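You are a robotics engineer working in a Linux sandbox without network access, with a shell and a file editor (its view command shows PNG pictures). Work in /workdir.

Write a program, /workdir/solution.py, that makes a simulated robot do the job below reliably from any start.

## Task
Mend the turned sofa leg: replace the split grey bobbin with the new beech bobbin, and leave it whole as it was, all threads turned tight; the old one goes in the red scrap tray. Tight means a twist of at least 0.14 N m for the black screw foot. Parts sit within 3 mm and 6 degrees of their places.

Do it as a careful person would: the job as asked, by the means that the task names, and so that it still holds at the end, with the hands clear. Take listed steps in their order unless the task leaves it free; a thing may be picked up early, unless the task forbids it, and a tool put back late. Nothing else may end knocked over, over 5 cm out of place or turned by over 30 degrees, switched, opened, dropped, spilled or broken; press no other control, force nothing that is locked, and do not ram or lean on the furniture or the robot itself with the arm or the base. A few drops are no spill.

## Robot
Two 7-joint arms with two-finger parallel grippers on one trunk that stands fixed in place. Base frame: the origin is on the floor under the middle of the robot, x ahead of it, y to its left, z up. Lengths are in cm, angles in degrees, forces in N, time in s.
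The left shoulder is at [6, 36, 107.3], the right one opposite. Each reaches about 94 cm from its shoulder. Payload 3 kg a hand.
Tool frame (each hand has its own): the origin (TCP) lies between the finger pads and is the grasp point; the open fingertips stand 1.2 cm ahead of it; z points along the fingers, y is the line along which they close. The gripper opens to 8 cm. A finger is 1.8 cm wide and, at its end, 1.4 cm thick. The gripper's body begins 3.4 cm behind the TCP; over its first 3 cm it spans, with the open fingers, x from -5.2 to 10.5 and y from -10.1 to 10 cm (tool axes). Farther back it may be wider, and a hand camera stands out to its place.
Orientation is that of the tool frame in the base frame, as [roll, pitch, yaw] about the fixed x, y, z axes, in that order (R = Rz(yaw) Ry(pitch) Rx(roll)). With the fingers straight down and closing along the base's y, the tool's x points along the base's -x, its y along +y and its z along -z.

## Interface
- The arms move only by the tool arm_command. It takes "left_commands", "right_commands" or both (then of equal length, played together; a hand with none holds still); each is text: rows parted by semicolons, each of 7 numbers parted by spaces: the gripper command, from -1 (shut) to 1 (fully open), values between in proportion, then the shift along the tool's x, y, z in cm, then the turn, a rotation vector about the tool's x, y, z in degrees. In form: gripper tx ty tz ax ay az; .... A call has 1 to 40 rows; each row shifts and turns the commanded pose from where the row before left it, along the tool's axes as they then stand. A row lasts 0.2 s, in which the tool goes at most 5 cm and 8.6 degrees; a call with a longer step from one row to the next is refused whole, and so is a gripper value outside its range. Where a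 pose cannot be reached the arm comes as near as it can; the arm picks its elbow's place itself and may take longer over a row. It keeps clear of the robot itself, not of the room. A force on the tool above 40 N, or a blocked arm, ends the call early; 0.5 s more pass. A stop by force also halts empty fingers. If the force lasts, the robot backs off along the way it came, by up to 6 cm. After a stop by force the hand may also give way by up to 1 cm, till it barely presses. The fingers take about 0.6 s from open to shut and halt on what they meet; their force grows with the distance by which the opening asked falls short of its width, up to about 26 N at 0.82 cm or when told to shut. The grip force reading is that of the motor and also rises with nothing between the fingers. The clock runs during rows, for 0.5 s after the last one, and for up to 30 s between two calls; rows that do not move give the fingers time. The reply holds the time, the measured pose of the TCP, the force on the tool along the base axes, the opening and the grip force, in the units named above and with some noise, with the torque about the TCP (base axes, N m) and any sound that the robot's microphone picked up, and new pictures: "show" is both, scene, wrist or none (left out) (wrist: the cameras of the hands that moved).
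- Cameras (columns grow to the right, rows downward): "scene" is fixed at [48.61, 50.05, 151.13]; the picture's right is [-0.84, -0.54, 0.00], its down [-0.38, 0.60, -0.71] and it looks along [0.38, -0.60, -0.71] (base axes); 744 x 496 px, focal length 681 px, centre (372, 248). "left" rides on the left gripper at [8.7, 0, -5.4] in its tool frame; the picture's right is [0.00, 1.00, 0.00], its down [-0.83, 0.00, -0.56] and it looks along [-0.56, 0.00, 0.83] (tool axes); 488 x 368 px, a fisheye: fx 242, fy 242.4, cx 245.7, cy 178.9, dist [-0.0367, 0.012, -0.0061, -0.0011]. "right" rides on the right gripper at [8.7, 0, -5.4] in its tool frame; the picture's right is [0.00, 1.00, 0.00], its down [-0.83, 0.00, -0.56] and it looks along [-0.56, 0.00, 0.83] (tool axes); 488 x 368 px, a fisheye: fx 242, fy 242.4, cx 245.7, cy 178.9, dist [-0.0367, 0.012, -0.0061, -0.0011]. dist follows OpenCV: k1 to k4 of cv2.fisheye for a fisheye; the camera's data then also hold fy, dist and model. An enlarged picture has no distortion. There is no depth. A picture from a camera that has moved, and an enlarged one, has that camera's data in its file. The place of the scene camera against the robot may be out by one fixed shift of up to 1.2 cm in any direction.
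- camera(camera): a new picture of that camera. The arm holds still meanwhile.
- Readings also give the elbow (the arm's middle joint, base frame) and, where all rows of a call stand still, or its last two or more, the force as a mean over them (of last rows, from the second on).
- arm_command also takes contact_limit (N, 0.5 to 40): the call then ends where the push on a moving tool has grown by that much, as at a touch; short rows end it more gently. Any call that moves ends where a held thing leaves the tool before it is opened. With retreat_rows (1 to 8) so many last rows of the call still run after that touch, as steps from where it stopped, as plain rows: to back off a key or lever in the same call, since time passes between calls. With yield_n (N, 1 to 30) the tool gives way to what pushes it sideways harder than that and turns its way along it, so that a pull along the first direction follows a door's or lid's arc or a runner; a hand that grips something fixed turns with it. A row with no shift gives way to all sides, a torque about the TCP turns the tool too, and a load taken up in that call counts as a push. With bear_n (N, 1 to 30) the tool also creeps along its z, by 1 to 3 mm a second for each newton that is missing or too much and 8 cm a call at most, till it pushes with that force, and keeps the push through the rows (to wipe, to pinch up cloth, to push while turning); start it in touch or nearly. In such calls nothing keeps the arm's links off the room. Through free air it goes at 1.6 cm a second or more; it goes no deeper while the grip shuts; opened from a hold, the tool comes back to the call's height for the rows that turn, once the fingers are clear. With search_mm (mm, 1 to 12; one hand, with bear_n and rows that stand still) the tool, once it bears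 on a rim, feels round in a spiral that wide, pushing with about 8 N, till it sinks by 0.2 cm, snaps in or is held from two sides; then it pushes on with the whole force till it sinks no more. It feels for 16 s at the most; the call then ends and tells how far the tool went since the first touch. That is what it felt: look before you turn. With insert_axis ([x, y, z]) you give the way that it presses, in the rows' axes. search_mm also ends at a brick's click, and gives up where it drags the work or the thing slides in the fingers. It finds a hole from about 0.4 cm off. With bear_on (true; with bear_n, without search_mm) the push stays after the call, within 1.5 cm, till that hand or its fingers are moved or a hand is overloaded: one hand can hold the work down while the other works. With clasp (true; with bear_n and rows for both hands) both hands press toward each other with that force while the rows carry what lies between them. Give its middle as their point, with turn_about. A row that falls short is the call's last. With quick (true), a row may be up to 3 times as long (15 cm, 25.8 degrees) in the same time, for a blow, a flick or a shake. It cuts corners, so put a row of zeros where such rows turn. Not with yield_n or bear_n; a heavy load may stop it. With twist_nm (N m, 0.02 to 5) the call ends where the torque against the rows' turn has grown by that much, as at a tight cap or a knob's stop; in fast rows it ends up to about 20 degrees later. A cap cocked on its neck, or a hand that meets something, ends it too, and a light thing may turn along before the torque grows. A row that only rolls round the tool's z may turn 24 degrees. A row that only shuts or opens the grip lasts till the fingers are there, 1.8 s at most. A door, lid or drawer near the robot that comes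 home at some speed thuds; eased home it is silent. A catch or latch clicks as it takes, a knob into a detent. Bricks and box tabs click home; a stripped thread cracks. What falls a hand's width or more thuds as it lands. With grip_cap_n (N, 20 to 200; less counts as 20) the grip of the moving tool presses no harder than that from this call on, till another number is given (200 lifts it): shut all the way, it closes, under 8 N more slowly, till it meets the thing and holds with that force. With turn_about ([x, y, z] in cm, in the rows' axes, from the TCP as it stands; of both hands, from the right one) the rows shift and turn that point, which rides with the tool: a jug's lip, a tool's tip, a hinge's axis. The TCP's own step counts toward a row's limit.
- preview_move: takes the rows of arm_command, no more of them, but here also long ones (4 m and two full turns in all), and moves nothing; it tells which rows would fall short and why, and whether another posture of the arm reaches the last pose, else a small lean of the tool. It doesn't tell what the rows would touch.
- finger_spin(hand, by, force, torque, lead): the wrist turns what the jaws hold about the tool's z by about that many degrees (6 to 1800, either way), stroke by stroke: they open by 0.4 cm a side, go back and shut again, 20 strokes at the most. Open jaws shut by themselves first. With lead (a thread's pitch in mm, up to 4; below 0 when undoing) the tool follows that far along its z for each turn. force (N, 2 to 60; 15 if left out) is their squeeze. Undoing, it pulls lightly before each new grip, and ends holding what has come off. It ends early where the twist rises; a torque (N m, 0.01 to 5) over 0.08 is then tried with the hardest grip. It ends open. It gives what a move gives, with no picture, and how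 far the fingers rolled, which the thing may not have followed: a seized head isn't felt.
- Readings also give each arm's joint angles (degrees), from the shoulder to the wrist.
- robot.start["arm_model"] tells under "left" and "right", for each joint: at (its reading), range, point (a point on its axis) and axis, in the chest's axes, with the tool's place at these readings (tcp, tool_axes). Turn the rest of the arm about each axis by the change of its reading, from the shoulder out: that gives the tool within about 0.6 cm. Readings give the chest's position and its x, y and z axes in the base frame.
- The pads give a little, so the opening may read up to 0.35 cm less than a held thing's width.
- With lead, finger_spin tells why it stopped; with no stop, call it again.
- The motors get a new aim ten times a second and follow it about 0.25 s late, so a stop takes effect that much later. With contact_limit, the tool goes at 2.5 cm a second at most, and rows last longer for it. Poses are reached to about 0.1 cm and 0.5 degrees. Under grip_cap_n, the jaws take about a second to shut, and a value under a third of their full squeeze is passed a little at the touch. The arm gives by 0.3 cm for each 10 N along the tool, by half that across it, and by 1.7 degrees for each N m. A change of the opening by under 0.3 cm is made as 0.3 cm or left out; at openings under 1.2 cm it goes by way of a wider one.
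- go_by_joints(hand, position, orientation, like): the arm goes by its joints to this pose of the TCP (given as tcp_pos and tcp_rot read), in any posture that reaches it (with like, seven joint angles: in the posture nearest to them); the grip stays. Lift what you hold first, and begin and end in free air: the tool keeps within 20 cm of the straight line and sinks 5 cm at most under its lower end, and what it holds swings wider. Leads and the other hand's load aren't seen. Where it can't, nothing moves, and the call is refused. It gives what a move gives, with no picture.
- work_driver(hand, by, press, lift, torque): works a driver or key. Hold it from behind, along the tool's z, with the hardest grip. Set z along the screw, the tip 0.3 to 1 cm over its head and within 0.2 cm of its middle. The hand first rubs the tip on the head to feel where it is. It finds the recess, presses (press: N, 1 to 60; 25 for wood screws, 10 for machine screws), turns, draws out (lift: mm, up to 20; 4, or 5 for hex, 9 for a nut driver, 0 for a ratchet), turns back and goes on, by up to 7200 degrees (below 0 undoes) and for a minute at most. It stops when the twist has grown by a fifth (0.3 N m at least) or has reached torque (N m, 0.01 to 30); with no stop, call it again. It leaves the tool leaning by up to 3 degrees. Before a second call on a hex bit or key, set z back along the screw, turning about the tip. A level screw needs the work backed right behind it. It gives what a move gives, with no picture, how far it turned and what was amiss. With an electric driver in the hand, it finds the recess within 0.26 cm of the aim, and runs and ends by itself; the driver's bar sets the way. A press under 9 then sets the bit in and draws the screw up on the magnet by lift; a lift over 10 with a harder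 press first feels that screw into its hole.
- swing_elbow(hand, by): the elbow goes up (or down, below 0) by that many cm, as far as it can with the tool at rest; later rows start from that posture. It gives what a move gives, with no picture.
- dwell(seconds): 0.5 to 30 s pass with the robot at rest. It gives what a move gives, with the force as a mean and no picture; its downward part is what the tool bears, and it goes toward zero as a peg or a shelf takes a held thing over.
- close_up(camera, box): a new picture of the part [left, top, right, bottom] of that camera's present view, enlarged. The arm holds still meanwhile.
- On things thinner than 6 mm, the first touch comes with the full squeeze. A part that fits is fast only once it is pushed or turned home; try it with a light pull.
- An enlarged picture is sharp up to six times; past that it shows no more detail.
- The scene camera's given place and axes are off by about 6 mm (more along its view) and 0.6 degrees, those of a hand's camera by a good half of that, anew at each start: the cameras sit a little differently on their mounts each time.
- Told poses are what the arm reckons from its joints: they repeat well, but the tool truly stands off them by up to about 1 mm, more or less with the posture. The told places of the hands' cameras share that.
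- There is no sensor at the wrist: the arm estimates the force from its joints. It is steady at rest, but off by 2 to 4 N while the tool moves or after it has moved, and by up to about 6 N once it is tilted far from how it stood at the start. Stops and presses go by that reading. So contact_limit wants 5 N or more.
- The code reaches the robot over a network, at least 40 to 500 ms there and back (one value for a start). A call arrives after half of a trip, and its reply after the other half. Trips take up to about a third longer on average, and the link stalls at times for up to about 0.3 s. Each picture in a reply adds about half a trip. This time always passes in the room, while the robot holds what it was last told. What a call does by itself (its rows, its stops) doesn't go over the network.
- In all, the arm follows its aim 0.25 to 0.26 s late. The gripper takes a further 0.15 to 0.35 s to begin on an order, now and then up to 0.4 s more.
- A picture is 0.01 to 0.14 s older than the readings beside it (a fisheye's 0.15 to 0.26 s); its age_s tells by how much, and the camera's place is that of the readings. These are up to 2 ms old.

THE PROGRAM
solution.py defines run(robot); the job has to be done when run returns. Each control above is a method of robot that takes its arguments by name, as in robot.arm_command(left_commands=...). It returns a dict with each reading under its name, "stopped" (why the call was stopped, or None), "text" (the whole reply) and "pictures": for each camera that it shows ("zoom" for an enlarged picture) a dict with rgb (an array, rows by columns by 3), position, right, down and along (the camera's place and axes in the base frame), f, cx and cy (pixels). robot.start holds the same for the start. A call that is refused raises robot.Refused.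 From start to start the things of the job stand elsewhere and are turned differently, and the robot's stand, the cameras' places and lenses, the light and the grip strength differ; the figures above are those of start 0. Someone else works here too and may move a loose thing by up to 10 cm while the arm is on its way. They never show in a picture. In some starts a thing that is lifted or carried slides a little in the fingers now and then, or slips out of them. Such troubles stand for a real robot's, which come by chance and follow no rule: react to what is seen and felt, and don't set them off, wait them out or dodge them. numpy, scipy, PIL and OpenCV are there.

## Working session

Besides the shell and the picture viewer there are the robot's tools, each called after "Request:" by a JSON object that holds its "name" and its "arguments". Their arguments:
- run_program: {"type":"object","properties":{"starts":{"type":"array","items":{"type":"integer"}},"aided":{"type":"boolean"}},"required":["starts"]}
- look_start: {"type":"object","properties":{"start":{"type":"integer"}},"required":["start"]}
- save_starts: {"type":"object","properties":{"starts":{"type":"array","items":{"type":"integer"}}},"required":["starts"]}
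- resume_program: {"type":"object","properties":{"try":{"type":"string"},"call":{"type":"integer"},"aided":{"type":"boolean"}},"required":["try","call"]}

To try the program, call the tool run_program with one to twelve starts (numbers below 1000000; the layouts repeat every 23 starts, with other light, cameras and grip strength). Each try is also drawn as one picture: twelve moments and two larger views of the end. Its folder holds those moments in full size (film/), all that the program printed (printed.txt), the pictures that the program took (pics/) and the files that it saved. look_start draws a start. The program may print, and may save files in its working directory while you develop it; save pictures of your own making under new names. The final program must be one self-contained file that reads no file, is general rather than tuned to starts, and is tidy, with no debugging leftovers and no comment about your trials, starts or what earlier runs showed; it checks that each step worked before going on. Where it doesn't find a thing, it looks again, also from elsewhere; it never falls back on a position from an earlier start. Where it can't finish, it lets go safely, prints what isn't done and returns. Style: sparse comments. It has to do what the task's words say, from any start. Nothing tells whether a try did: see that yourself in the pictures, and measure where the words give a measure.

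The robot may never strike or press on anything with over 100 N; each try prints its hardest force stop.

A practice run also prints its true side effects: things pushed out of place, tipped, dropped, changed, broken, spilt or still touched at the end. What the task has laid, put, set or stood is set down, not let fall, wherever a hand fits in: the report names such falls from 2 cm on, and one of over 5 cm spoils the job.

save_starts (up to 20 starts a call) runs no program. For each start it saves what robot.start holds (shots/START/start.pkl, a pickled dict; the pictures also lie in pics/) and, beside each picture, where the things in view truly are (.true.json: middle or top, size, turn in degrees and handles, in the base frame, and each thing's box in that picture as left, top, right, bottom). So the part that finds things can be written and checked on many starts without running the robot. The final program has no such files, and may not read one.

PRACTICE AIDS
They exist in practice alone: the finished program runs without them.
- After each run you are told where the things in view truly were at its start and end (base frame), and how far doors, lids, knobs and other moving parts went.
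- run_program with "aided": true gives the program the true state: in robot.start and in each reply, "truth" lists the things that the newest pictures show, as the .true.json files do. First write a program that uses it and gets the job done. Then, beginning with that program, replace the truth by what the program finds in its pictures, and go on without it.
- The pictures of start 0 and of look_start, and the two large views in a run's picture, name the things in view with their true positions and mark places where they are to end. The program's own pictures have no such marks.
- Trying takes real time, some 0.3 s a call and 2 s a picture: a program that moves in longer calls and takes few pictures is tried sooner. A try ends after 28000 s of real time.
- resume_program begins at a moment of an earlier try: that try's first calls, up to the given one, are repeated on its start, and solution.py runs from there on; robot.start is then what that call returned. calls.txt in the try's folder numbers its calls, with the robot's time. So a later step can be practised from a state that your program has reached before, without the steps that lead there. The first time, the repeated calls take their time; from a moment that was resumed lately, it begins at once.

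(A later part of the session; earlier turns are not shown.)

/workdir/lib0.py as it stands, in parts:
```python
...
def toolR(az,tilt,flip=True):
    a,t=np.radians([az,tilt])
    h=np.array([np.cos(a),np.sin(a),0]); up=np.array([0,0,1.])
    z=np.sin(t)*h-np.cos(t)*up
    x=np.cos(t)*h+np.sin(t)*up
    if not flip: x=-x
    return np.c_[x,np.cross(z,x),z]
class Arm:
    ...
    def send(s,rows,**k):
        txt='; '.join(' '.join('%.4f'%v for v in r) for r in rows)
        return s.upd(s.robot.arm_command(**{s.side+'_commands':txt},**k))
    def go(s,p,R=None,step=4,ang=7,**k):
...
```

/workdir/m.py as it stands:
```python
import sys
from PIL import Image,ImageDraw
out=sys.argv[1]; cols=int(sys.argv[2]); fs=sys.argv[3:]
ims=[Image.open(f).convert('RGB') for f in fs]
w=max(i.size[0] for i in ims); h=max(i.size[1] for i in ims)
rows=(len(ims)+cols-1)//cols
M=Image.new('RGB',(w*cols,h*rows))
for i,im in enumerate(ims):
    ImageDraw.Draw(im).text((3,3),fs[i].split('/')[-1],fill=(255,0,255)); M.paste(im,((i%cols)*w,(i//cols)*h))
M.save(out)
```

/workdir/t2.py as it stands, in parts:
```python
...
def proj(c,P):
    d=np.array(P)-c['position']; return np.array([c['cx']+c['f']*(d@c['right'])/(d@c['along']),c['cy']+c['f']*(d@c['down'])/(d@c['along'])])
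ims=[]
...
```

```bash
cd /workdir; cat > ex4.py <<'E'
def tr(r,name):
    for t in r.get('truth',[]):
        if name in t['name']: return t['centre'],t['yaw'],t['tilt']
def run(robot):
    print(robot.start.keys())
    A=Arm(robot,'right'); A.grip=-1
    leg=np.array([76.5,1.5])
    A.go([76.5,1.45,88],step=1)
    A.go([62,-14,88],toolR(270,0))
    for i in range(6):
        A.send([[-1,2,0,0,0,0,0]]); a=A.p
        A.send([[-1,-2,0,0,0,0,0]]); print('drift',a,A.p)
    A.go([59,-14,77],toolR(270,0))
    A.go([59,-14,74.2],step=.5,contact_limit=6)
    A.grip=0.3; A.send([[A.grip,0,0,0,0,0,0]]); A.go([59,-14,90],show='wrist'); print(tr(A.r,'foot'))
    A.go([70,-2,92],toolR(340,0)); A.go([74,0,90],toolR(28,40))
    R=toolR(28,40); h=np.array([np.cos(np.radians(28)),np.sin(np.radians(28)),0])
    low=1.2*np.cos(np.radians(40))+.9*np.sin(np.radians(40))
    def zoom(): 
        return robot.close_up(camera='right',box=[165,190,325,340])
    parts=[('ferrule',82.1,2.6,[60,6]),('bead',80.9,3.4,[59,13]),('baluster',78.3,4.2,[66,-1]),('collar',77.3,4.4,[66,18]),('split',74.8,5,[71,-11.4])]
    for name,z0,d,spot in parts:
        A.grip=(d+1.6)/4-1
        dz=low+0.15 if z0 not in(78.3,74.8) else low+.3
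        g=np.r_[leg,z0+dz]-0.15*h
        A.go([*g[:2],87.5],R); zoom()
        A.go(g,R,step=1.5); A.go(g,R,step=1.5); zoom()
        A.grip=-1; A.send([[-1,0,0,0,0,0,0]]); print(name,'width',A.r['right_grip_width'],A.r['right_gripper_force'],A.r['right_wrist_force'],A.p); print(tr(zoom(),name))
        A.go([*g[:2],87.5],R,step=.7); print(tr(zoom(),name))
        s=np.r_[spot,73+dz+.1+(0.4 if name=='split' else 0)]
        A.go([*s[:2],87.5],R); A.go(s+[0,0,1],R,step=2); A.go(s,R,step=.5,contact_limit=6); print(tr(zoom(),name))
        A.grip=(d+1.2)/4-1; A.send([[A.grip,0,0,0,0,0,0]])
        A.go(s+[0,0,3],R,step=2); print(tr(zoom(),name))
        A.go([*s[:2],87.5],R)
    A.grip=1
    A.go([76.5,1.5,87],R); zoom()
    A.go([70,-2,84],R);  robot.close_up(camera='right',box=[165,60,325,220])
    robot.close_up(camera='scene',box=[260,270,384,400])
E
cat lib0.py ex4.py > solution.py
```

```text
(no output)
```

Request:
{"name": "resume_program", "arguments": {"try": "005_start1", "call": 23, "aided": true}}

```text
start 1: the program ran to its end; ended at 414 s after 110 calls; force stops 0; side effects: none; picture: runs/006_start1/film.png
truly, at the start (base frame, cm): new beech bobbin middle [67.2, 11.5, 74.2], turned -21.0 degrees; dark leg collar middle [76.5, 1.5, 77.8], turned -90.0 degrees; grey leg baluster middle [76.5, 1.5, 79.6], turned -90.0 degrees; white leg bead middle [76.5, 1.5, 81.5], turned -90.0 degrees; brass leg ferrule middle [76.5, 1.5, 82.6], turned -90.0 degrees; black screw foot middle [76.5, 1.5, 84.1], turned -90.0 degrees; split grey bobbin middle [76.5, 1.5, 76.0], turned -90.0 degrees; scrap tray top [71.0, -11.4, 73.4], turned -109.0 degrees; green velvet swatch middle [64.0, 28.8, 74.4], turned -90.0 degrees; teal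 corduroy swatch middle [62.0, 36.4, 74.4], turned -90.0 degrees; ribbed card rest middle [72.0, 32.6, 73.6], turned -90.0 degrees; red canvas swatch middle [78.0, 28.8, 74.4], turned -90.0 degrees; brass post cap middle [60.0, 42.8, 73.6], turned -90.0 degrees
truly, at the end (base frame, cm): new beech bobbin middle [67.5, 11.0, 74.2], turned -21.0 degrees; dark leg collar middle [66.0, 18.1, 73.5], turned -90.0 degrees; grey leg baluster middle [66.2, -0.9, 74.3], turned -90.0 degrees; white leg bead middle [59.0, 13.1, 73.6], turned -90.0 degrees; brass leg ferrule middle [60.1, 6.1, 73.5], turned -90.0 degrees; black screw foot middle [59.0, -14.0, 73.9], turned -51.0 degrees; split grey bobbin middle [71.1, -11.2, 74.6], turned -89.0 degrees; scrap tray top [71.0, -11.4, 73.4], turned -109.0 degrees; red scrap tray middle [71.0, -11.4, 74.4], turned -109.0 degrees; sofa leg leaflet middle [99.2, 1.5, 86.3], turned -90.0 degrees; green velvet swatch middle [64.0, 28.8, 74.4], turned -90.0 degrees; red canvas swatch middle [78.0, 28.8, 74.4], turned -90.0 degrees; teal corduroy swatch middle [62.0, 36.4, 74.4], turned -90.0 degrees; ribbed card rest middle [72.0, 32.6, 73.6], turned -90.0 degrees; brass post cap middle [60.0, 42.8, 73.6], turned -90.0 degrees; brass post cap middle [60.0, 47.6, 73.6], turned -90.0 degrees
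0.06 0.16 [32.9, 50.4, 7.9, 83.4, -59.9, 12.6, -116.9] None [-1.5, 1.6, -0.9]
go right [66.   18.   75.75] -> [66.01 17.98 75.77] err 0.03 0.3 [38.4, 65.5, -0.7, 72.3, -65.5, 6.3, -106.6] None [-1.9, -0.7, 0.6]
go right [66.   18.   74.75] -> [65.96 17.98 74.69] err 0.07 0.3 [39.0, 67.0, -1.6, 71.1, -65.7, 6.3, -105.3] None [-1.1, 0.1, -0.3]
([66.0, 18.1, 73.6], -90.0, 0)
go right [66.   18.   77.75] -> [65.94 18.01 77.78] err 0.07 0.2 [38.0, 62.5, 0.2, 74.8, -65.1, 7.5, -107.3] None [-1.5, -0.9, -0.8]
([66.0, 18.1, 73.5], -90.0, 0)
go right [66.  18.  87.5] -> [66.04 17.99 87.45] err 0.06 0.22 [32.6, 50.5, 8.3, 83.2, -60.3, 12.9, -117.0] None [-0.7, -0.2, 0.0]
go right [76.37  1.43 87.5 ] -> [76.33  1.63 87.61] err 0.23 0.22 [10.3, 50.9, 16.6, 87.0, -56.3, 6.3, -137.6] None [0.9, -2.0, -0.3]
go right [76.37  1.43 76.6 ] -> [76.46  1.3  76.58] err 0.16 0.32 [17.8, 64.4, 5.5, 76.9, -60.4, -1.2, -128.6] None [-2.0, 2.8, -0.2]
go right [76.37  1.43 76.6 ] -> [76.29  1.41 76.59] err 0.08 0.45 [18.6, 64.3, 4.2, 76.9, -60.9, -2.4, -127.5] None [-0.9, 0.6, -0.3]
split width 4.79 42.6 [-1.7, 1.2, 0.1] [76.3   1.38 76.57]
([76.5, 1.5, 76.1], -89.0, 0)
go right [76.37  1.43 87.5 ] -> [76.43  1.5  87.52] err 0.1 0.14 [9.7, 51.2, 17.3, 86.8, -57.1, 6.6, -137.3] None [-1.8, -2.0, -0.9]
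([76.6, 1.6, 87.0], -90.0, 0)
go right [ 71.  -11.4  87.5] -> [ 70.91 -11.42  87.57] err 0.12 0.29 [12.5, 37.4, -1.9, 108.3, -68.8, -12.4, -124.0] None [-0.4, 0.8, -0.4]
go right [ 71.  -11.4  76.3] -> [ 71.02 -11.38  76.28] err 0.03 0.2 [30.6, 55.6, -21.9, 103.0, -48.5, -27.2, -130.6] None [-1.1, 1.6, 0.5]
go right [ 71.  -11.4  75.3] -> [ 71.02 -11.41  75.76] err 0.46 0.32 [31.0, 56.7, -22.4, 102.4, -47.9, -28.1, -130.9] stopped in row 2 (right hand): the force on the tool changed by as much as was asked; the commanded pose now lies on the row's line, as far along as the tool got [-0.9, 0.3, 0.8]
([71.2, -11.2, 75.2], -89.0, 0)
go right [ 71.  -11.4  78.3] -> [ 71.01 -11.45  78.25] err 0.07 0.35 [29.5, 52.3, -20.9, 104.2, -51.9, -25.4, -129.0] None [-2.1, 1.6, 0.0]
([71.1, -11.2, 74.6], -89.0, 0)
go right [ 71.  -11.4  87.5] -> [ 71.05 -11.37  87.48] err 0.06 0.42 [15.5, 37.9, -5.4, 107.6, -69.5, -13.8, -121.7] None [0.3, 0.9, 0.2]
go right [76.5  1.5 87. ] -> [76.39  1.48 87.1 ] err 0.15 0.37 [8.1, 52.2, 19.0, 86.2, -60.9, 7.0, -134.9] None [-1.6, -0.4, 1.1]
go right [70 -2 84] -> [70.01 -1.95 83.93] err 0.09 0.18 [29.8, 46.1, -12.8, 96.4, -78.3, -12.0, -101.5] None [-2.7, 2.6, -0.9]
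```

```bash
cd /workdir; head -70 runs/006_start1/printed.txt | cut -c1-220; P=runs/006_start1/pics; ls $P/*.png | tr '\n' ' '
```

```text
dict_keys(['stopped', 'text', 'clock', 'left_tcp_pos', 'left_tcp_rot', 'left_wrist_force', 'left_moment', 'left_grip_width', 'left_gripper_force', 'left_joint angles', 'left_elbow', 'right_tcp_pos', 'right_tcp_rot', 'rig
go right [76.5   1.45 88.  ] -> [76.53  1.4  87.93] err 0.09 0.0 [24.6, 66.8, 7.9, 40.6, -7.4, 73.9, -28.7] None [-2.0, -0.3, -1.1]
go right [ 62 -14  88] -> [ 62.04 -13.87  87.96] err 0.14 0.17 [7.1, 24.9, 14.9, 115.7, -9.9, 40.4, -61.9] None [-1.3, 0.2, -0.1]
drift [ 62.03 -15.99  87.99] [ 61.98 -13.95  87.94]
drift [ 61.96 -15.93  87.97] [ 61.97 -14.01  87.92]
drift [ 62.   -15.97  87.92] [ 62.01 -14.    87.87]
drift [ 61.94 -15.97  88.03] [ 62.02 -14.02  87.98]
drift [ 62.   -15.97  88.04] [ 62.02 -14.02  88.03]
drift [ 61.98 -15.97  87.95] [ 61.97 -14.01  87.96]
go right [ 59 -14  77] -> [ 59.06 -14.    77.08] err 0.1 0.22 [9.8, 35.0, 11.6, 119.9, -15.4, 26.4, -56.9] None [-0.5, -0.3, 0.5]
go right [ 59.  -14.   74.2] -> [ 58.96 -13.91  74.28] err 0.13 0.1 [10.9, 38.8, 10.4, 118.5, -16.5, 24.0, -55.9] stopped in row 6 (right hand): the force on the tool changed by as much as was asked; the commanded pose n
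go right [ 59 -14  90] -> [ 58.98 -14.09  89.95] err 0.1 0.0 [5.2, 18.8, 17.5, 122.1, -8.9, 40.2, -61.4] None [-2.4, 1.6, 1.0]
([59.0, -14.0, 73.9], -51.0, 0)
go right [70 -2 92] -> [70.09 -2.   92.08] err 0.12 0.22 [7.5, 43.9, 27.4, 80.7, -21.2, 60.6, -121.2] None [-0.6, -0.3, -1.9]
go right [74  0 90] -> [7.399e+01 4.000e-02 9.002e+01] err 0.05 0.22 [10.0, 43.7, 14.8, 95.4, -58.3, 3.8, -133.9] None [-2.8, 0.3, -2.0]
go right [76.37  1.43 87.5 ] -> [76.36  1.45 87.52] err 0.03 0.08 [10.4, 50.9, 16.2, 87.1, -56.7, 6.0, -137.0] None [-1.2, 0.6, 0.9]
go right [76.37  1.43 83.75] -> [76.34  1.44 83.74] err 0.03 0.08 [13.3, 55.1, 12.0, 84.3, -58.8, 3.1, -133.5] None [-1.7, 0.6, 0.8]
go right [76.37  1.43 83.75] -> [76.34  1.44 83.75] err 0.03 0.08 [13.3, 55.0, 12.1, 84.3, -58.8, 3.1, -133.6] None [-1.8, 0.7, 0.8]
ferrule width 2.46 43.0 [-0.6, 0.6, 0.8] [76.35  1.4  83.75]
([76.5, 1.5, 82.6], -90.0, 0)
go right [76.37  1.43 87.5 ] -> [76.42  1.41 87.54] err 0.07 0.25 [9.8, 51.1, 17.0, 87.0, -56.8, 6.1, -137.3] None [-1.2, 0.7, -1.6]
([76.5, 1.5, 86.4], -90.0, 0)
go right [60.   6.  87.5] -> [59.95  6.08 87.41] err 0.13 0.42 [61.1, 39.9, -35.1, 107.3, -79.3, -13.5, -83.3] None [-2.3, 0.0, -0.2]
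go right [60.    6.   75.75] -> [60.07  5.98 75.82] err 0.1 0.19 [72.1, 64.6, -47.7, 105.0, -47.4, -29.0, -95.5] None [-1.2, -0.5, 0.0]
go right [60.    6.   74.75] -> [59.97  6.01 74.74] err 0.03 0.17 [72.2, 66.4, -47.7, 104.4, -45.9, -29.4, -95.7] None [-1.4, -0.5, 0.4]
([60.1, 6.1, 73.6], -90.0, 1)
go right [60.    6.   77.75] -> [60.03  6.01 77.7 ] err 0.06 0.31 [71.6, 61.2, -47.3, 106.2, -50.2, -28.0, -95.0] None [0.4, 1.0, -1.7]
([60.1, 6.1, 73.5], -90.0, 0)
go right [60.   6.  87.5] -> [59.94  6.   87.55] err 0.08 0.51 [61.5, 39.3, -35.1, 109.5, -72.0, -13.4, -90.8] None [0.2, 1.5, -0.1]
go right [76.37  1.43 87.5 ] -> [76.37  1.59 87.44] err 0.17 0.36 [10.4, 51.1, 16.4, 86.9, -55.7, 6.0, -138.0] None [-1.6, 1.2, -0.5]
go right [76.37  1.43 82.55] -> [76.36  1.52 82.54] err 0.09 0.14 [14.6, 56.5, 10.3, 83.3, -58.4, 1.9, -133.0] None [-1.9, 1.1, -0.6]
go right [76.37  1.43 82.55] -> [76.42  1.26 82.54] err 0.18 0.1 [14.2, 56.5, 10.6, 83.4, -58.4, 2.0, -133.4] None [-2.4, 0.9, 0.1]
bead width 3.19 43.0 [-1.9, 2.3, 0.4] [76.4   1.3  82.53]
([76.5, 1.5, 81.5], -89.0, 1)
go right [76.37  1.43 87.5 ] -> [76.34  1.46 87.46] err 0.06 0.1 [10.5, 50.9, 16.0, 87.2, -56.4, 5.9, -137.2] None [-1.6, -0.4, 0.0]
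([76.5, 1.6, 86.5], -89.0, 1)
go right [59.  13.  87.5] -> [59.19 12.96 87.46] err 0.2 0.14 [45.9, 38.5, -10.0, 102.0, -74.3, 1.9, -94.0] None [-1.5, 1.3, -0.6]
go right [59.   13.   75.75] -> [58.91 13.09 75.78] err 0.13 0.22 [51.9, 55.9, -17.7, 85.9, -106.2, -2.5, -54.1] None [-0.6, 0.9, 3.3]
go right [59.   13.   74.75] -> [58.96 13.04 74.7 ] err 0.07 0.44 [51.6, 57.4, -17.7, 84.9, -105.1, -2.8, -54.8] None [-1.0, -0.3, -0.8]
([59.0, 13.2, 73.7], -90.0, 1)
go right [59.   13.   77.75] -> [58.98 12.96 77.73] err 0.05 0.42 [53.1, 53.6, -19.7, 88.2, -101.8, -4.2, -57.8] None [-1.9, 0.0, -0.6]
([59.0, 13.1, 73.6], -90.0, 0)
go right [59.  13.  87.5] -> [58.98 13.   87.58] err 0.08 0.19 [47.3, 38.3, -11.4, 102.5, -72.9, 1.3, -94.8] None [-0.5, 0.2, -1.7]
go right [76.37  1.43 87.5 ] -> [76.34  1.56 87.46] err 0.14 0.17 [11.1, 50.8, 15.4, 87.2, -55.6, 5.7, -137.7] None [-1.1, 0.7, -0.4]
go right [76.37  1.43 80.1 ] -> [76.4   1.35 80.16] err 0.11 0.17 [16.3, 59.4, 7.8, 81.1, -58.7, 0.2, -131.8] None [-1.0, 2.9, -0.7]
go right [76.37  1.43 80.1 ] -> [76.35  1.47 80.13] err 0.05 0.16 [16.4, 59.4, 7.7, 81.1, -58.7, 0.2, -131.6] None [-0.7, 2.4, -0.5]
baluster width 4.0 42.8 [-0.6, 1.0, 0.7] [76.39  1.42 80.11]
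([76.5, 1.5, 79.6], -90.0, 0)
go right [76.37  1.43 87.5 ] -> [76.29  1.4  87.47] err 0.09 0.17 [10.7, 50.7, 15.7, 87.4, -56.5, 5.7, -137.0] None [1.2, -0.1, -1.5]
([76.4, 1.5, 87.0], -90.0, 0)
go right [66.  -1.  87.5] -> [66.04 -0.92 87.53] err 0.09 0.34 [39.1, 37.6, -19.3, 109.0, -64.7, -13.1, -111.6] None [-1.4, 0.6, 0.0]
go right [66.  -1.  75.9] -> [65.99 -0.99 75.96] err 0.06 0.19 [53.5, 59.7, -35.7, 103.6, -45.1, -28.2, -114.1] None [-0.2, 1.1, -0.7]
go right [66.  -1.  74.9] -> [66.03 -0.97 74.93] err 0.05 0.32 [54.0, 61.5, -36.2, 102.8, -43.6, -28.5, -114.5] None [-1.2, 0.0, 1.9]
([66.1, -0.9, 74.4], -90.0, 1)
go right [66.  -1.  77.9] -> [65.92 -1.09 77.9 ] err 0.12 0.25 [53.5, 56.5, -35.8, 105.4, -47.2, -27.3, -113.7] None [-0.8, 0.5, -0.7]
([66.2, -0.9, 74.3], -90.0, 0)
go right [66.  -1.  87.5] -> [66.1  -0.86 87.41] err 0.19 0.27 [40.1, 38.1, -20.7, 108.2, -66.9, -13.3, -108.7] None [-1.0, 2.8, 0.4]
go right [76.37  1.43 87.5 ] -> [76.32  1.32 87.55] err 0.13 0.53 [9.8, 50.8, 17.1, 87.2, -56.8, 6.9, -137.2] None [-1.6, 0.0, 0.7]
go right [76.37  1.43 78.95] -> [76.46  1.54 78.96] err 0.14 0.35 [16.8, 61.4, 7.1, 79.0, -61.1, -0.1, -128.8] None [-0.5, -0.3, 0.2]
go right [76.37  1.43 78.95] -> [76.42  1.4  78.93] err 0.06 0.5 [16.4, 61.3, 7.4, 79.3, -61.3, -0.4, -129.4] None [-0.6, -0.2, 0.7]
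collar width 4.23 43.0 [-0.6, -0.1, 0.8] [76.43  1.39 78.93]
([76.5, 1.5, 77.8], -90.0, 0)
go right [76.37  1.43 87.5 ] -> [76.31  1.29 87.45] err 0.16 0.34 [9.5, 51.0, 17.1, 87.3, -57.9, 6.2, -136.1] None [-1.5, -0.5, -0.8]
([76.4, 1.5, 86.4], -90.0, 1)
go right [66.  18.  87.5] -> [66.02 18.02 87.55] err 0.06 0.16 [32.9, 50.4, 7.9, 83.4, -59.9, 12.6, -116.9] None [-1.5, 1.6, -0.9]
go right [66.   18.   75.75] -> [66.01 17.98 75.77] err 0.03 0.3 [38.4, 65.5, -0.7, 72.3, -65.5, 6.3, -106.6] None [-1.9, -0.7, 0.6]
go right [66.   18.   74.75] -> [65.96 17.98 74.69] err 0.07 0.3 [39.0, 67.0, -1.6, 71.1, -65.7, 6.3, -105.3] None [-1.1, 0.1, -0.3]
([66.0, 18.1, 73.6], -90.0, 0)
go right [66.   18.   77.75] -> [65.94 18.01 77.78] err 0.07 0.2 [38.0, 62.5, 0.2, 74.8, -65.1, 7.5, -107.3] None [-1.5, -0.9, -0.8]
([66.0, 18.1, 73.5], -90.0, 0)
runs/006_start1/pics/051_right.png runs/006_start1/pics/056_zoom.png runs/006_start1/pics/059_zoom.png runs/006_start1/pics/061_zoom.png runs/006_start1/pics/063_zoom.png runs/006_start1/pics/067_zoom.png runs/006_start1/pics/070_zoom.png runs/006_start1/pics/074_zoom.png runs/006_start1/pics/077_zoom.png runs/006_start1/pics/079_zoom.png runs/006_start1/pics/081_zoom.png runs/006_start1/pics/085_zoom.png runs/006_start1/pics/089_zoom.png runs/006_start1/pics/092_zoom.png runs/006_start1/pics/095_zoom.png runs/006_start1/pics/097_zoom.png runs/006_start1/pics/099_zoom.png runs/006_start1/pics/104_zoom.png runs/006_start1/pics/107_zoom.png runs/006_start1/pics/110_zoom.png runs/006_start1/pics/113_zoom.png runs/006_start1/pics/115_zoom.png runs/006_start1/pics/117_zoom.png runs/006_start1/pics/122_zoom.png runs/006_start1/pics/125_zoom.png runs/006_start1/pics/128_zoom.png runs/006_start1/pics/131_zoom.png runs/006_start1/pics/133_zoom.png runs/006_start1/pics/135_zoom.png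 runs/006_start1/pics/140_zoom.png runs/006_start1/pics/143_zoom.png runs/006_start1/pics/146_zoom.png runs/006_start1/pics/148_zoom.png runs/006_start1/pics/149_zoom.png 
```

```bash
cd /workdir; P=runs/006_start1/pics; python3 m.py my/a.png 4 $P/{056,059,063,070,077,081,095,099,104,117,122,135,140,146,148,149}_zoom.png; python3 -c "
from PIL import Image
im=Image.open('my/a.png'); print(im.size)"
```

```text
(2976, 1984)
```

View /workdir/my/a.png

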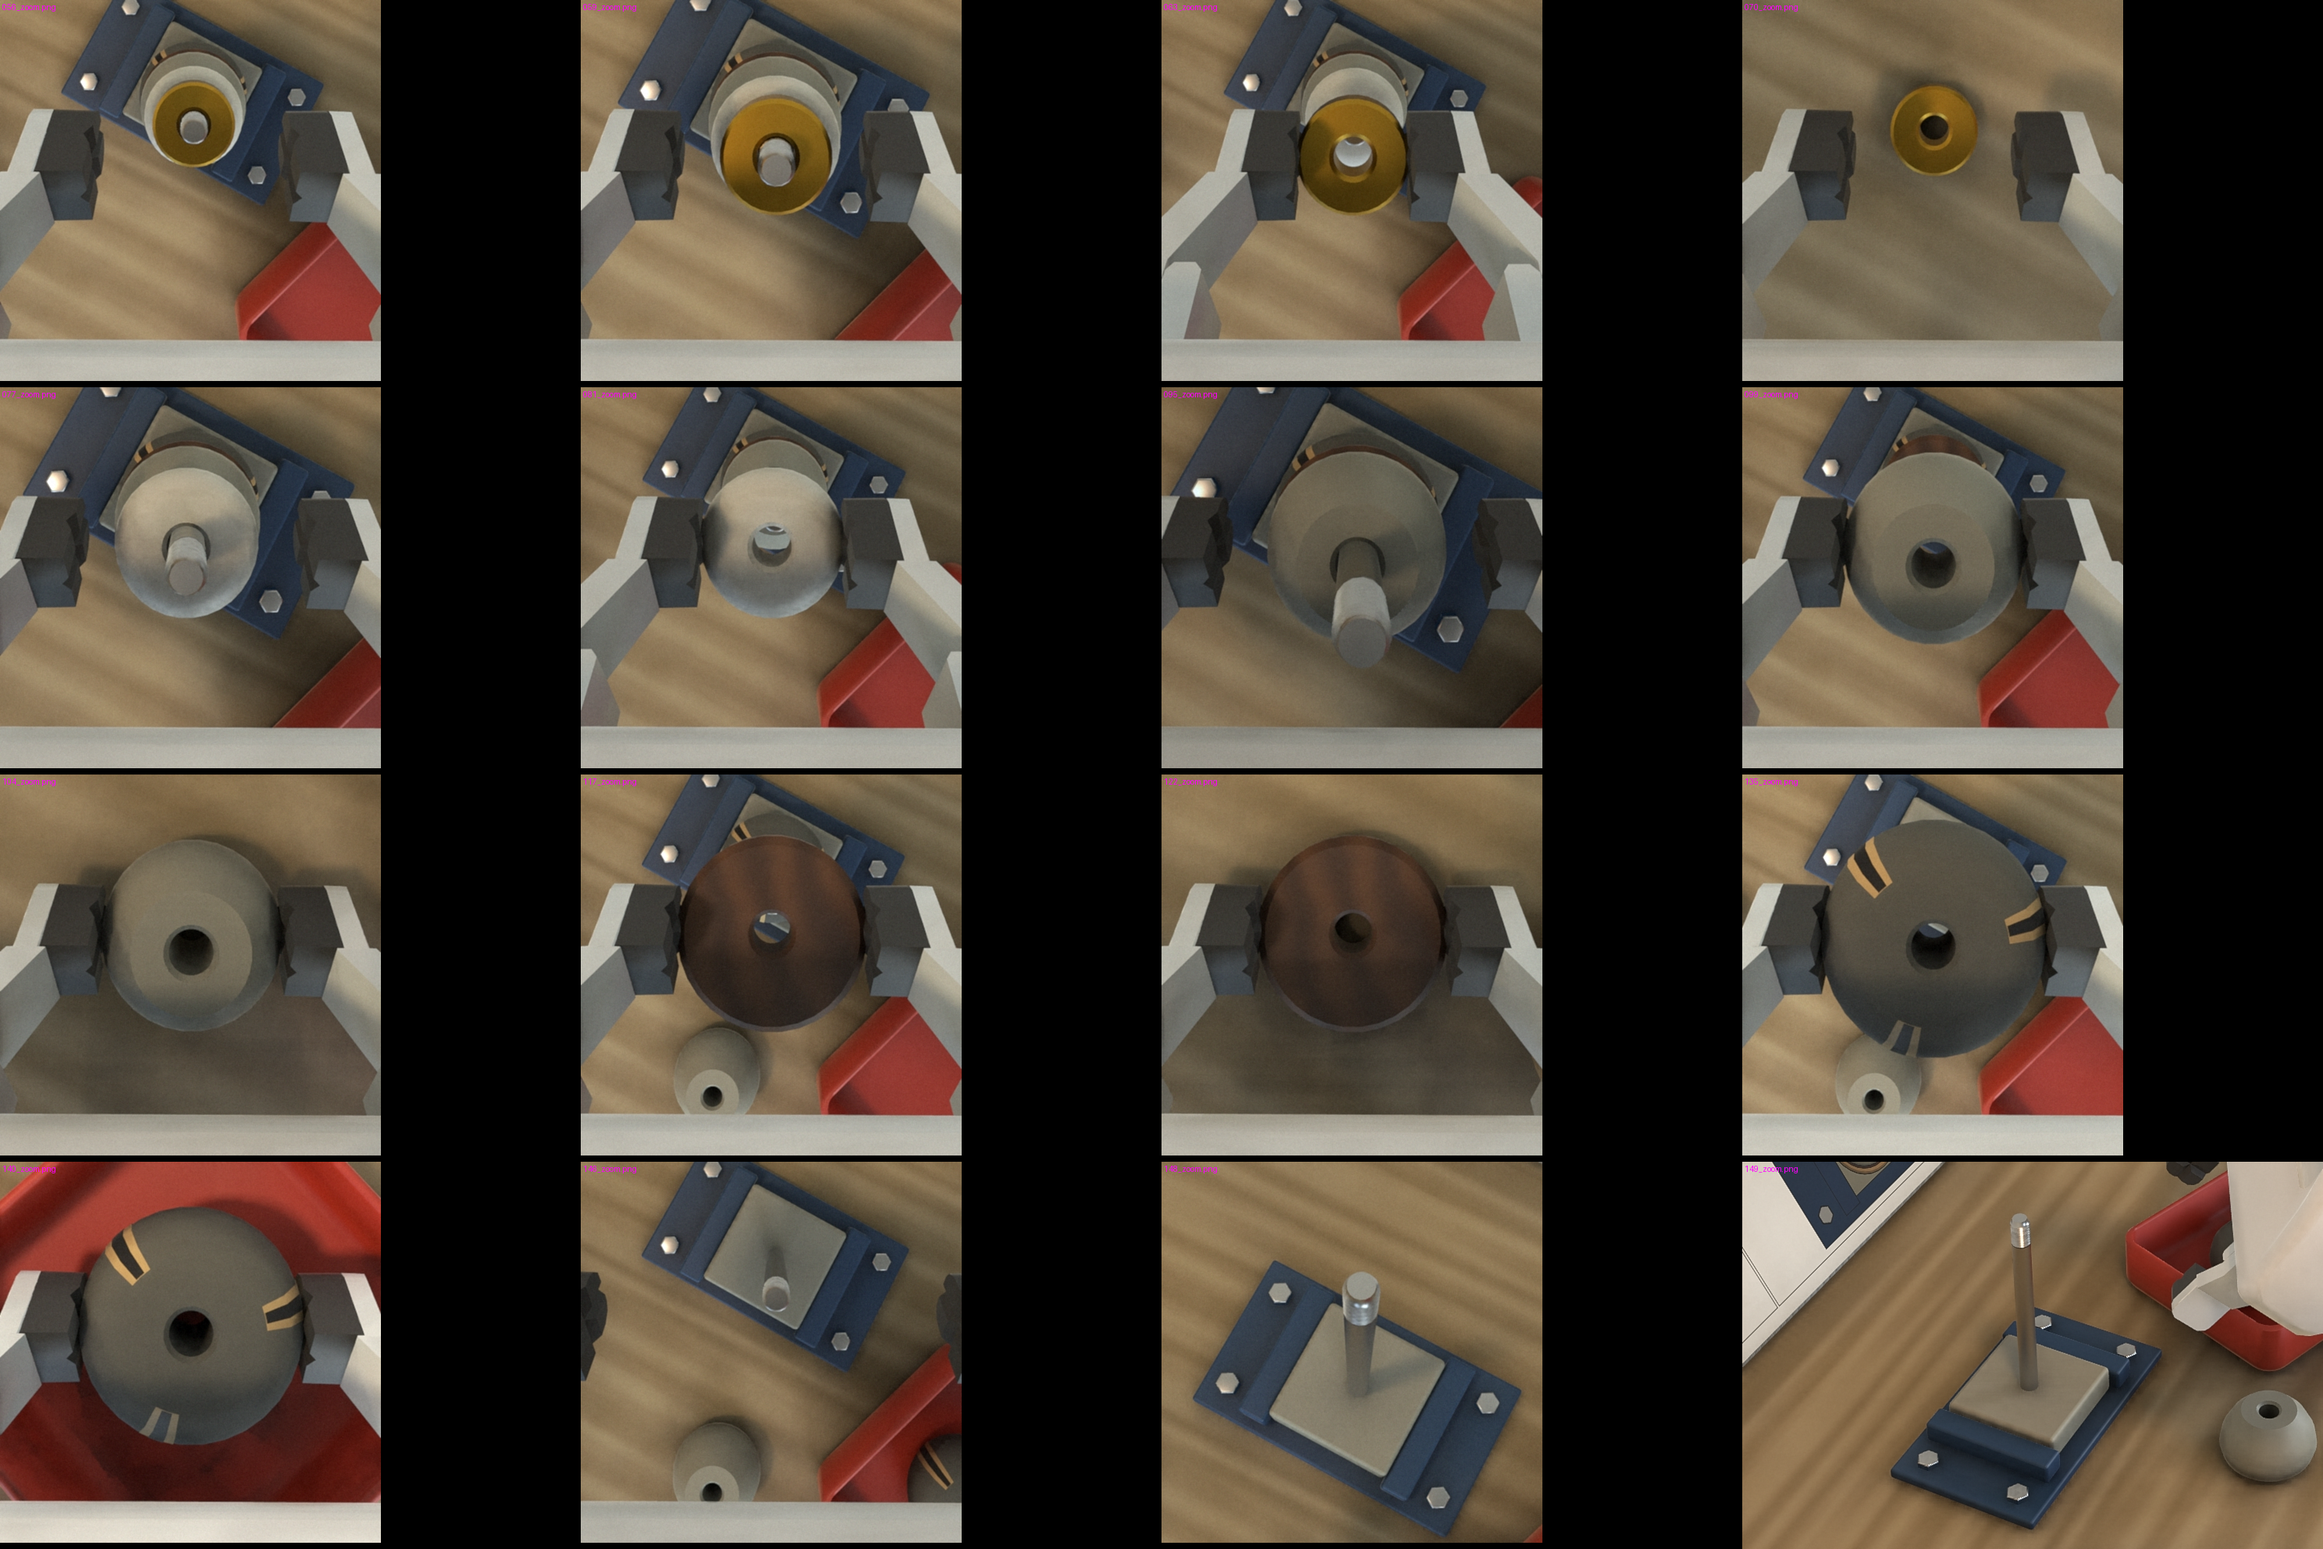

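```bash
cd /workdir; cat > vis0.py <<'E'
import cv2, json, numpy as np
def load(path):
    c=json.load(open(path+'.json')); c={k:(np.array(v) if isinstance(v,list) else v) for k,v in c.items()}
    c['rgb']=cv2.imread(path+'.png')[...,::-1].copy(); return c
def project(c,P):
    d=np.asarray(P,float)-c['position']
    x,y,z=d@c['right'],d@c['down'],d@c['along']
    if c.get('model')=='fisheye':
        r=np.hypot(x,y)+1e-9; t=np.arctan2(r,z); k=c['dist']; t2=t*t
        s=t*(1+t2*(k[0]+t2*(k[1]+t2*(k[2]+t2*k[3]))))/r
    else: s=1/z
    return np.stack([c['cx']+c['f']*x*s,c['cy']+c.get('fy',c['f'])*y*s],-1)
def ortho(c,x0,x1,y0,y1,z,s):
    X,Y=np.meshgrid(np.arange(x1,x0,-1/s),np.arange(y1,y0,-1/s),indexing='ij')
    u=project(c,np.stack([X,Y,np.full_like(X,z)],-1)).astype(np.float32)-0.5
    return cv2.remap(c['rgb'],u[...,0],u[...,1],cv2.INTER_CUBIC)
def grid(im,x0,x1,y0,y1,s,st=5):
    im=im.copy()
    for x in np.arange(np.ceil(x0/st)*st,x1,st):
        r=int((x1-x)*s); cv2.line(im,(0,r),(im.shape[1],r),(0,255,255),1); cv2.putText(im,str(int(x)),(2,r-2),0,.4,(255,0,255))
    for y in np.arange(np.ceil(y0/st)*st,y1,st):
        r=int((y1-y)*s); cv2.line(im,(r,0),(r,im.shape[0]),(0,255,255),1); cv2.putText(im,str(int(y)),(r+2,12),0,.4,(255,0,255))
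    return im
E
cat > t3.py <<'E'
from vis0 import *
import glob
c=load('runs/003_start1/pics/011_right')
a=grid(ortho(c,50,100,-25,40,73,14),50,100,-25,40,14)
c=load('runs/006_start1/pics/148_zoom')
b=grid(ortho(c,71,82,-6,9,73.6,60),71,82,-6,9,60,1)
cv2.imwrite('my/h0.png',a[...,::-1]);cv2.imwrite('my/h1.png',b[...,::-1])
E
python3 t3.py; python3 m.py my/a.png 2 my/h0.png my/h1.png; grep -rhoE '"name": "[a-z ]*leaflet"[^}]*' runs/*/pics/*.true.json shots/*/pics/*.true.json 2>/dev/null | head -3; ls runs/006_start1/pics | grep -c true
```

```text
0
```

View /workdir/my/a.png

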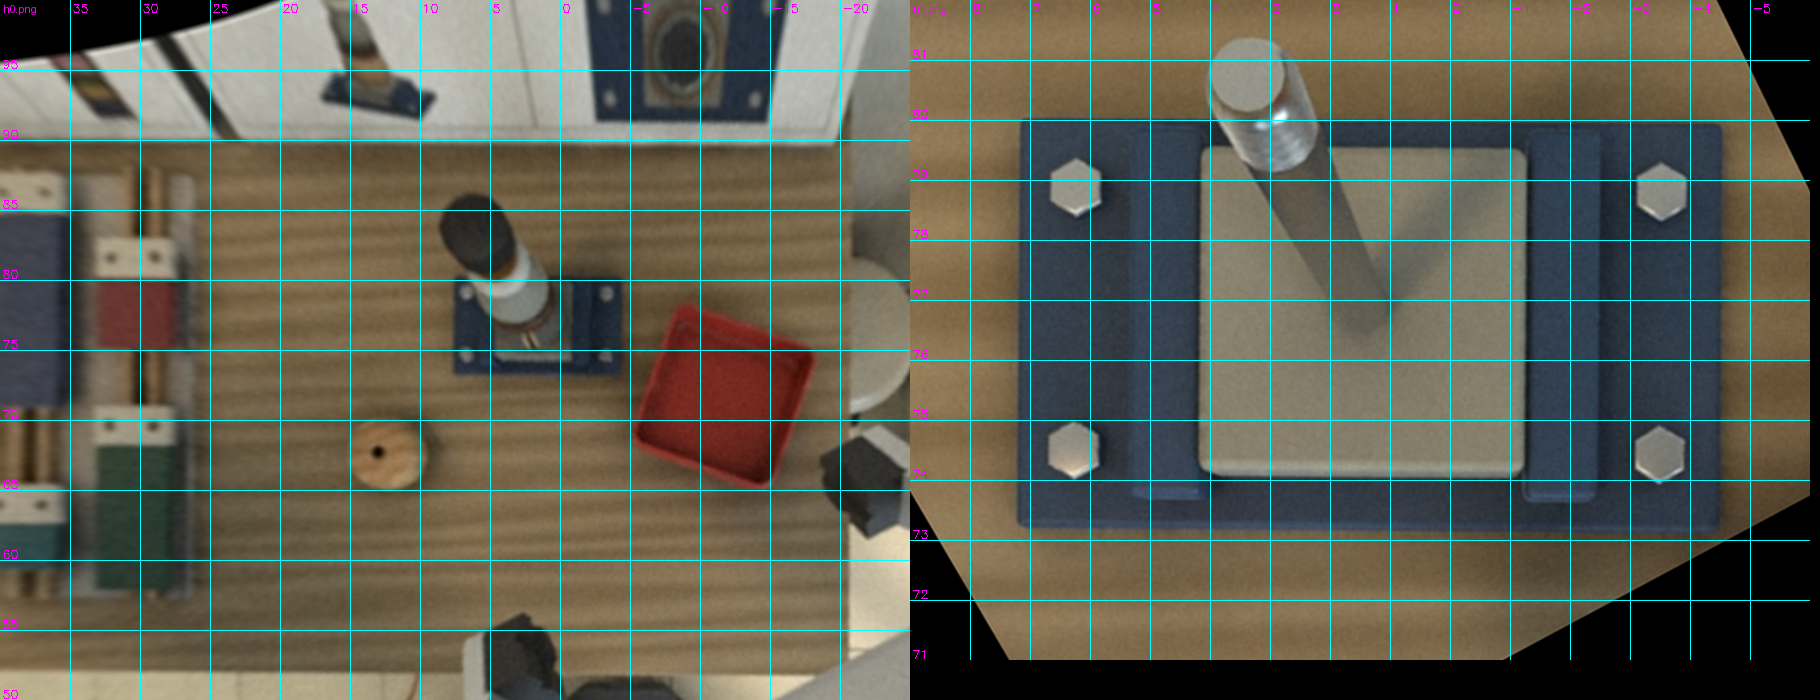

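```bash
cd /workdir; cat > t4.py <<'E'
exec(open('lib0.py').read())
import json,itertools
def boxes(w):
    h=w/2
    B=[[-.9,.9,h,h+1.4,-.7,1.2],[-.9,.9,-h-1.4,-h,-.7,1.2],[-1.05,1.05,h+.2,h+2.6,-3.4,-.7],[-1.05,1.05,-h-2.6,-h-.2,-3.4,-.7],
    [-2,2,-10.2,10.2,-10.5,-3.4],[-2.6,2.6,-10.5,10.5,-15,-9],[-5.2,-2,-2,2,-8.4,-4.5],[7.7,11.5,-1.3,1.3,-8.5,-5],[2,8,-.6,.6,-10.2,-7.6],[-4.5,4.5,-4.5,4.5,-25,-10.5]]
    return np.array(B).reshape(-1,3,2)
def clear(p,R,w,pts,leg):
    B=boxes(w); c=B.mean(2); e=(B[...,1]-B[...,0])/2
    q=np.abs(((pts-p)@R)[:,None]-c)-e
    d=(np.linalg.norm(np.maximum(q,0),axis=2)+np.minimum(q.max(2),0)).min()
    C=c@R.T+p
    tab=(C[:,2]-e@np.abs(R[2])-73)
    n=np.array([-.814,0,.581]); brd=((C-[89.6,0,73])@n-e@np.abs(n@R)).min()
    return min(d,tab[2:].min(),brd,tab[:2].min()+.5),(round(d,1),round(tab.min(),1),round(brd,1))
def reach(p,R,sh):
    v=p-20.7*R[:,2]-sh; a=v@R[:,2]; return np.hypot(a,np.sqrt(v@v-a*a)-8.8)
def obst(leg,tray,ty):
    P=[[*leg,z] for z in np.arange(75,84.3,.5)]
    P=[[x+.4*np.cos(a),y+.4*np.sin(a),z] for x,y,z in P for a in np.arange(6)*1.047]
    P+=[[leg[0]+x,leg[1]+y,74.8] for x in np.linspace(-2.8,2.8,6) for y in np.linspace(-3.7,3.7,7)]
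    P+=[[leg[0]+x,leg[1]+y,73.7] for x in np.linspace(-3.3,3.3,6) for y in (-5.8,-4.8,4.8,5.8)]
    Rz=Rot.from_euler('z',ty,degrees=True).as_matrix()
    for t in np.linspace(-5,5,11):
        for v in ([t,5],[t,-5],[5,t],[-5,t]): P.append(Rz@[*v,0]+[*tray,75.8])
    return np.array(P)
if __name__=='__main__':
  for s in [2,16,21,22,9,3,6,8,17]:
    T={}
    for c in ['scene','left','right']:
        for t in json.load(open(f'shots/{s}/pics/000_{c}.true.json'))['things']: T.setdefault(t['name'],t)
    b=np.array(T['new beech bobbin']['centre']); leg=T['dark leg collar']['centre'][:2]; pts=obst(leg,T['scrap tray']['top'][:2],T['scrap tray']['yaw'])
    print('start',s,b,leg)
    for roll in [0,10,20,30]:
      best=[]
      for side,sh in [('L',np.array([6,36,107.3])),('R',np.array([6,-36,107.3]))]:
        for az in range(-110,111,5):
          for t in range(0,66,5):
            for rl in {roll,-roll}:
              for flip in (True,False):
                h=np.array([np.cos(np.radians(az)),np.sin(np.radians(az)),0])
                R=Rot.from_rotvec(np.radians(rl)*h).as_matrix()@toolR(az,t,flip)
                for back in (0,.6):
                  p=b-back*h; p[2]=73.2+1.2*abs(R[2,2])+.9*abs(R[2,0])+(2.9+1.4)*abs(R[2,1])
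                  if p[2]-1.2*abs(R[2,2])-.9*abs(R[2,0])>74.6: continue
                  r=reach(p,R,sh)
                  if r>71.5: continue
                  c,det=clear(p,R,5.8,pts,leg); best.append((round(c,2),side,az,t,rl,flip,back,round(r,1),det))
      best.sort(reverse=True); print('  roll',roll,[tuple(map(lambda v:float(v) if isinstance(v,np.floating) else (tuple(map(float,v)) if isinstance(v,tuple) else v),x)) for x in best[:2]])
E
time python3 t4.py
```

```text
start 2 [84.2  0.9 74.2] [76.5, 1.5]
  roll 0 [(-0.62, 'R', 70, 45, 0, True, 0.6, 71.5, (-0.6, 0.2, -0.6)), (-0.78, 'R', 65, 60, 0, True, 0.6, 70.4, (-0.8, -0.7, -0.7))]
  roll 10 [(0.36, 'L', -20, 20, -10, False, 0.6, 71.4, (0.4, 0.2, 3.2)), (0.28, 'L', -20, 20, -10, True, 0.6, 71.4, (0.3, 0.2, 3.2))]
  roll 20 []
  roll 30 []
start 16 [83.8  3.9 74.2] [76.5, 1.5]
  roll 0 [(-0.04, 'L', -70, 35, 0, True, 0.6, 70.4, (-0.0, 0.2, 0.0)), (-0.06, 'L', -60, 50, 0, True, 0.6, 68.2, (-0.1, 0.2, 0.7))]
  roll 10 [(0.7, 'L', 5, 15, -10, False, 0, 71.0, (0.7, 0.2, 4.4)), (0.7, 'L', 0, 15, -10, True, 0, 71.1, (0.8, 0.2, 2.4))]
  roll 20 []
  roll 30 []
start 21 [84.7 -7.5 74.2] [76.5, -8.5]
  roll 0 [(0.65, 'R', 10, 15, 0, True, 0, 71.5, (0.7, 0.2, 1.4)), (0.59, 'R', 15, 15, 0, True, 0, 71.5, (0.6, 0.2, 1.5))]
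  roll 10 [(0.7, 'R', 35, 20, 10, True, 0, 71.1, (0.7, 0.2, 1.1)), (0.7, 'R', 35, 20, 10, False, 0, 71.1, (0.7, 0.2, 1.1))]
  roll 20 []
  roll 30 []
start 22 [83.2  7.5 74.2] [76.5, -3.5]
  roll 0 [(0.7, 'L', 45, 30, 0, True, 0.6, 71.4, (0.8, 0.2, 2.9)), (0.7, 'L', 40, 30, 0, True, 0, 70.9, (1.1, 0.2, 2.7))]
  roll 10 [(0.7, 'R', 35, 40, -10, True, 0.6, 71.3, (0.8, 0.2, 4.3)), (0.7, 'L', 90, 0, -10, True, 0, 71.5, (0.9, 0.2, 1.7))]
  roll 20 []
  roll 30 []
start 9 [81.5 11.6 74.2] [76.5, 1.5]
  roll 0 [(0.7, 'L', 65, 25, 0, True, 0.6, 71.3, (0.9, 0.2, 2.4)), (0.7, 'L', 65, 25, 0, True, 0, 71.3, (1.4, 0.2, 2.2))]
  roll 10 [(0.7, 'L', 110, 10, -10, True, 0, 71.1, (1.8, 0.2, 2.7)), (0.7, 'L', 110, 10, -10, False, 0, 71.1, (1.8, 0.2, 2.7))]
  roll 20 []
  roll 30 []
start 3 [83.8 15.  74.2] [76.5, 1.5]
  roll 0 [(0.7, 'L', 60, 40, 0, True, 0, 71.4, (1.0, 0.2, 0.8)), (0.7, 'L', 60, 35, 0, True, 0.6, 71.3, (1.9, 0.2, 1.2))]
  roll 10 [(0.7, 'L', 110, 5, -10, True, 0.6, 71.5, (3.2, 0.2, 0.8)), (0.7, 'L', 110, 5, -10, True, 0, 71.1, (3.5, 0.2, 1.0))]
  roll 20 []
  roll 30 []
start 6 [81.9 18.1 74.2] [76.5, 1.5]
  roll 0 [(0.7, 'L', 110, 0, 0, True, 0, 70.2, (6.8, 0.2, 0.7)), (0.7, 'L', 110, 0, 0, False, 0, 70.2, (6.8, 0.2, 0.7))]
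  roll 10 [(0.7, 'L', 110, 15, -10, True, 0.6, 70.9, (4.7, 0.2, 2.0)), (0.7, 'L', 110, 15, -10, True, 0, 70.5, (5.2, 0.2, 2.1))]
  roll 20 []
  roll 30 []
start 8 [82.5 11.5 74.2] [76.5, -3.5]
  roll 0 [(0.7, 'L', 60, 30, 0, True, 0.6, 71.5, (3.0, 0.2, 2.1)), (0.7, 'L', 60, 25, 0, True, 0.6, 71.5, (3.6, 0.2, 1.9))]
  roll 10 [(0.7, 'L', 110, 5, -10, True, 0.6, 71.4, (4.1, 0.2, 1.9)), (0.7, 'L', 110, 5, -10, True, 0, 71.0, (4.5, 0.2, 2.0))]
  roll 20 []
  roll 30 []
start 17 [ 71.3 -12.4  74.2] [76.5, 1.5]
  roll 0 [(0.7, 'R', 55, 45, 0, True, 0.6, 54.4, (1.0, 0.2, 11.7)), (0.7, 'R', 55, 40, 0, True, 0.6, 54.7, (0.9, 0.2, 11.9))]
  roll 10 [(0.7, 'R', 110, 25, -10, True, 0, 59.7, (0.8, 0.2, 10.3)), (0.7, 'R', 110, 25, -10, False, 0, 59.7, (0.8, 0.2, 10.3))]
  roll 20 []
  roll 30 []
real	0m25.179s
user	0m25.228s
sys	0m0.068s
```

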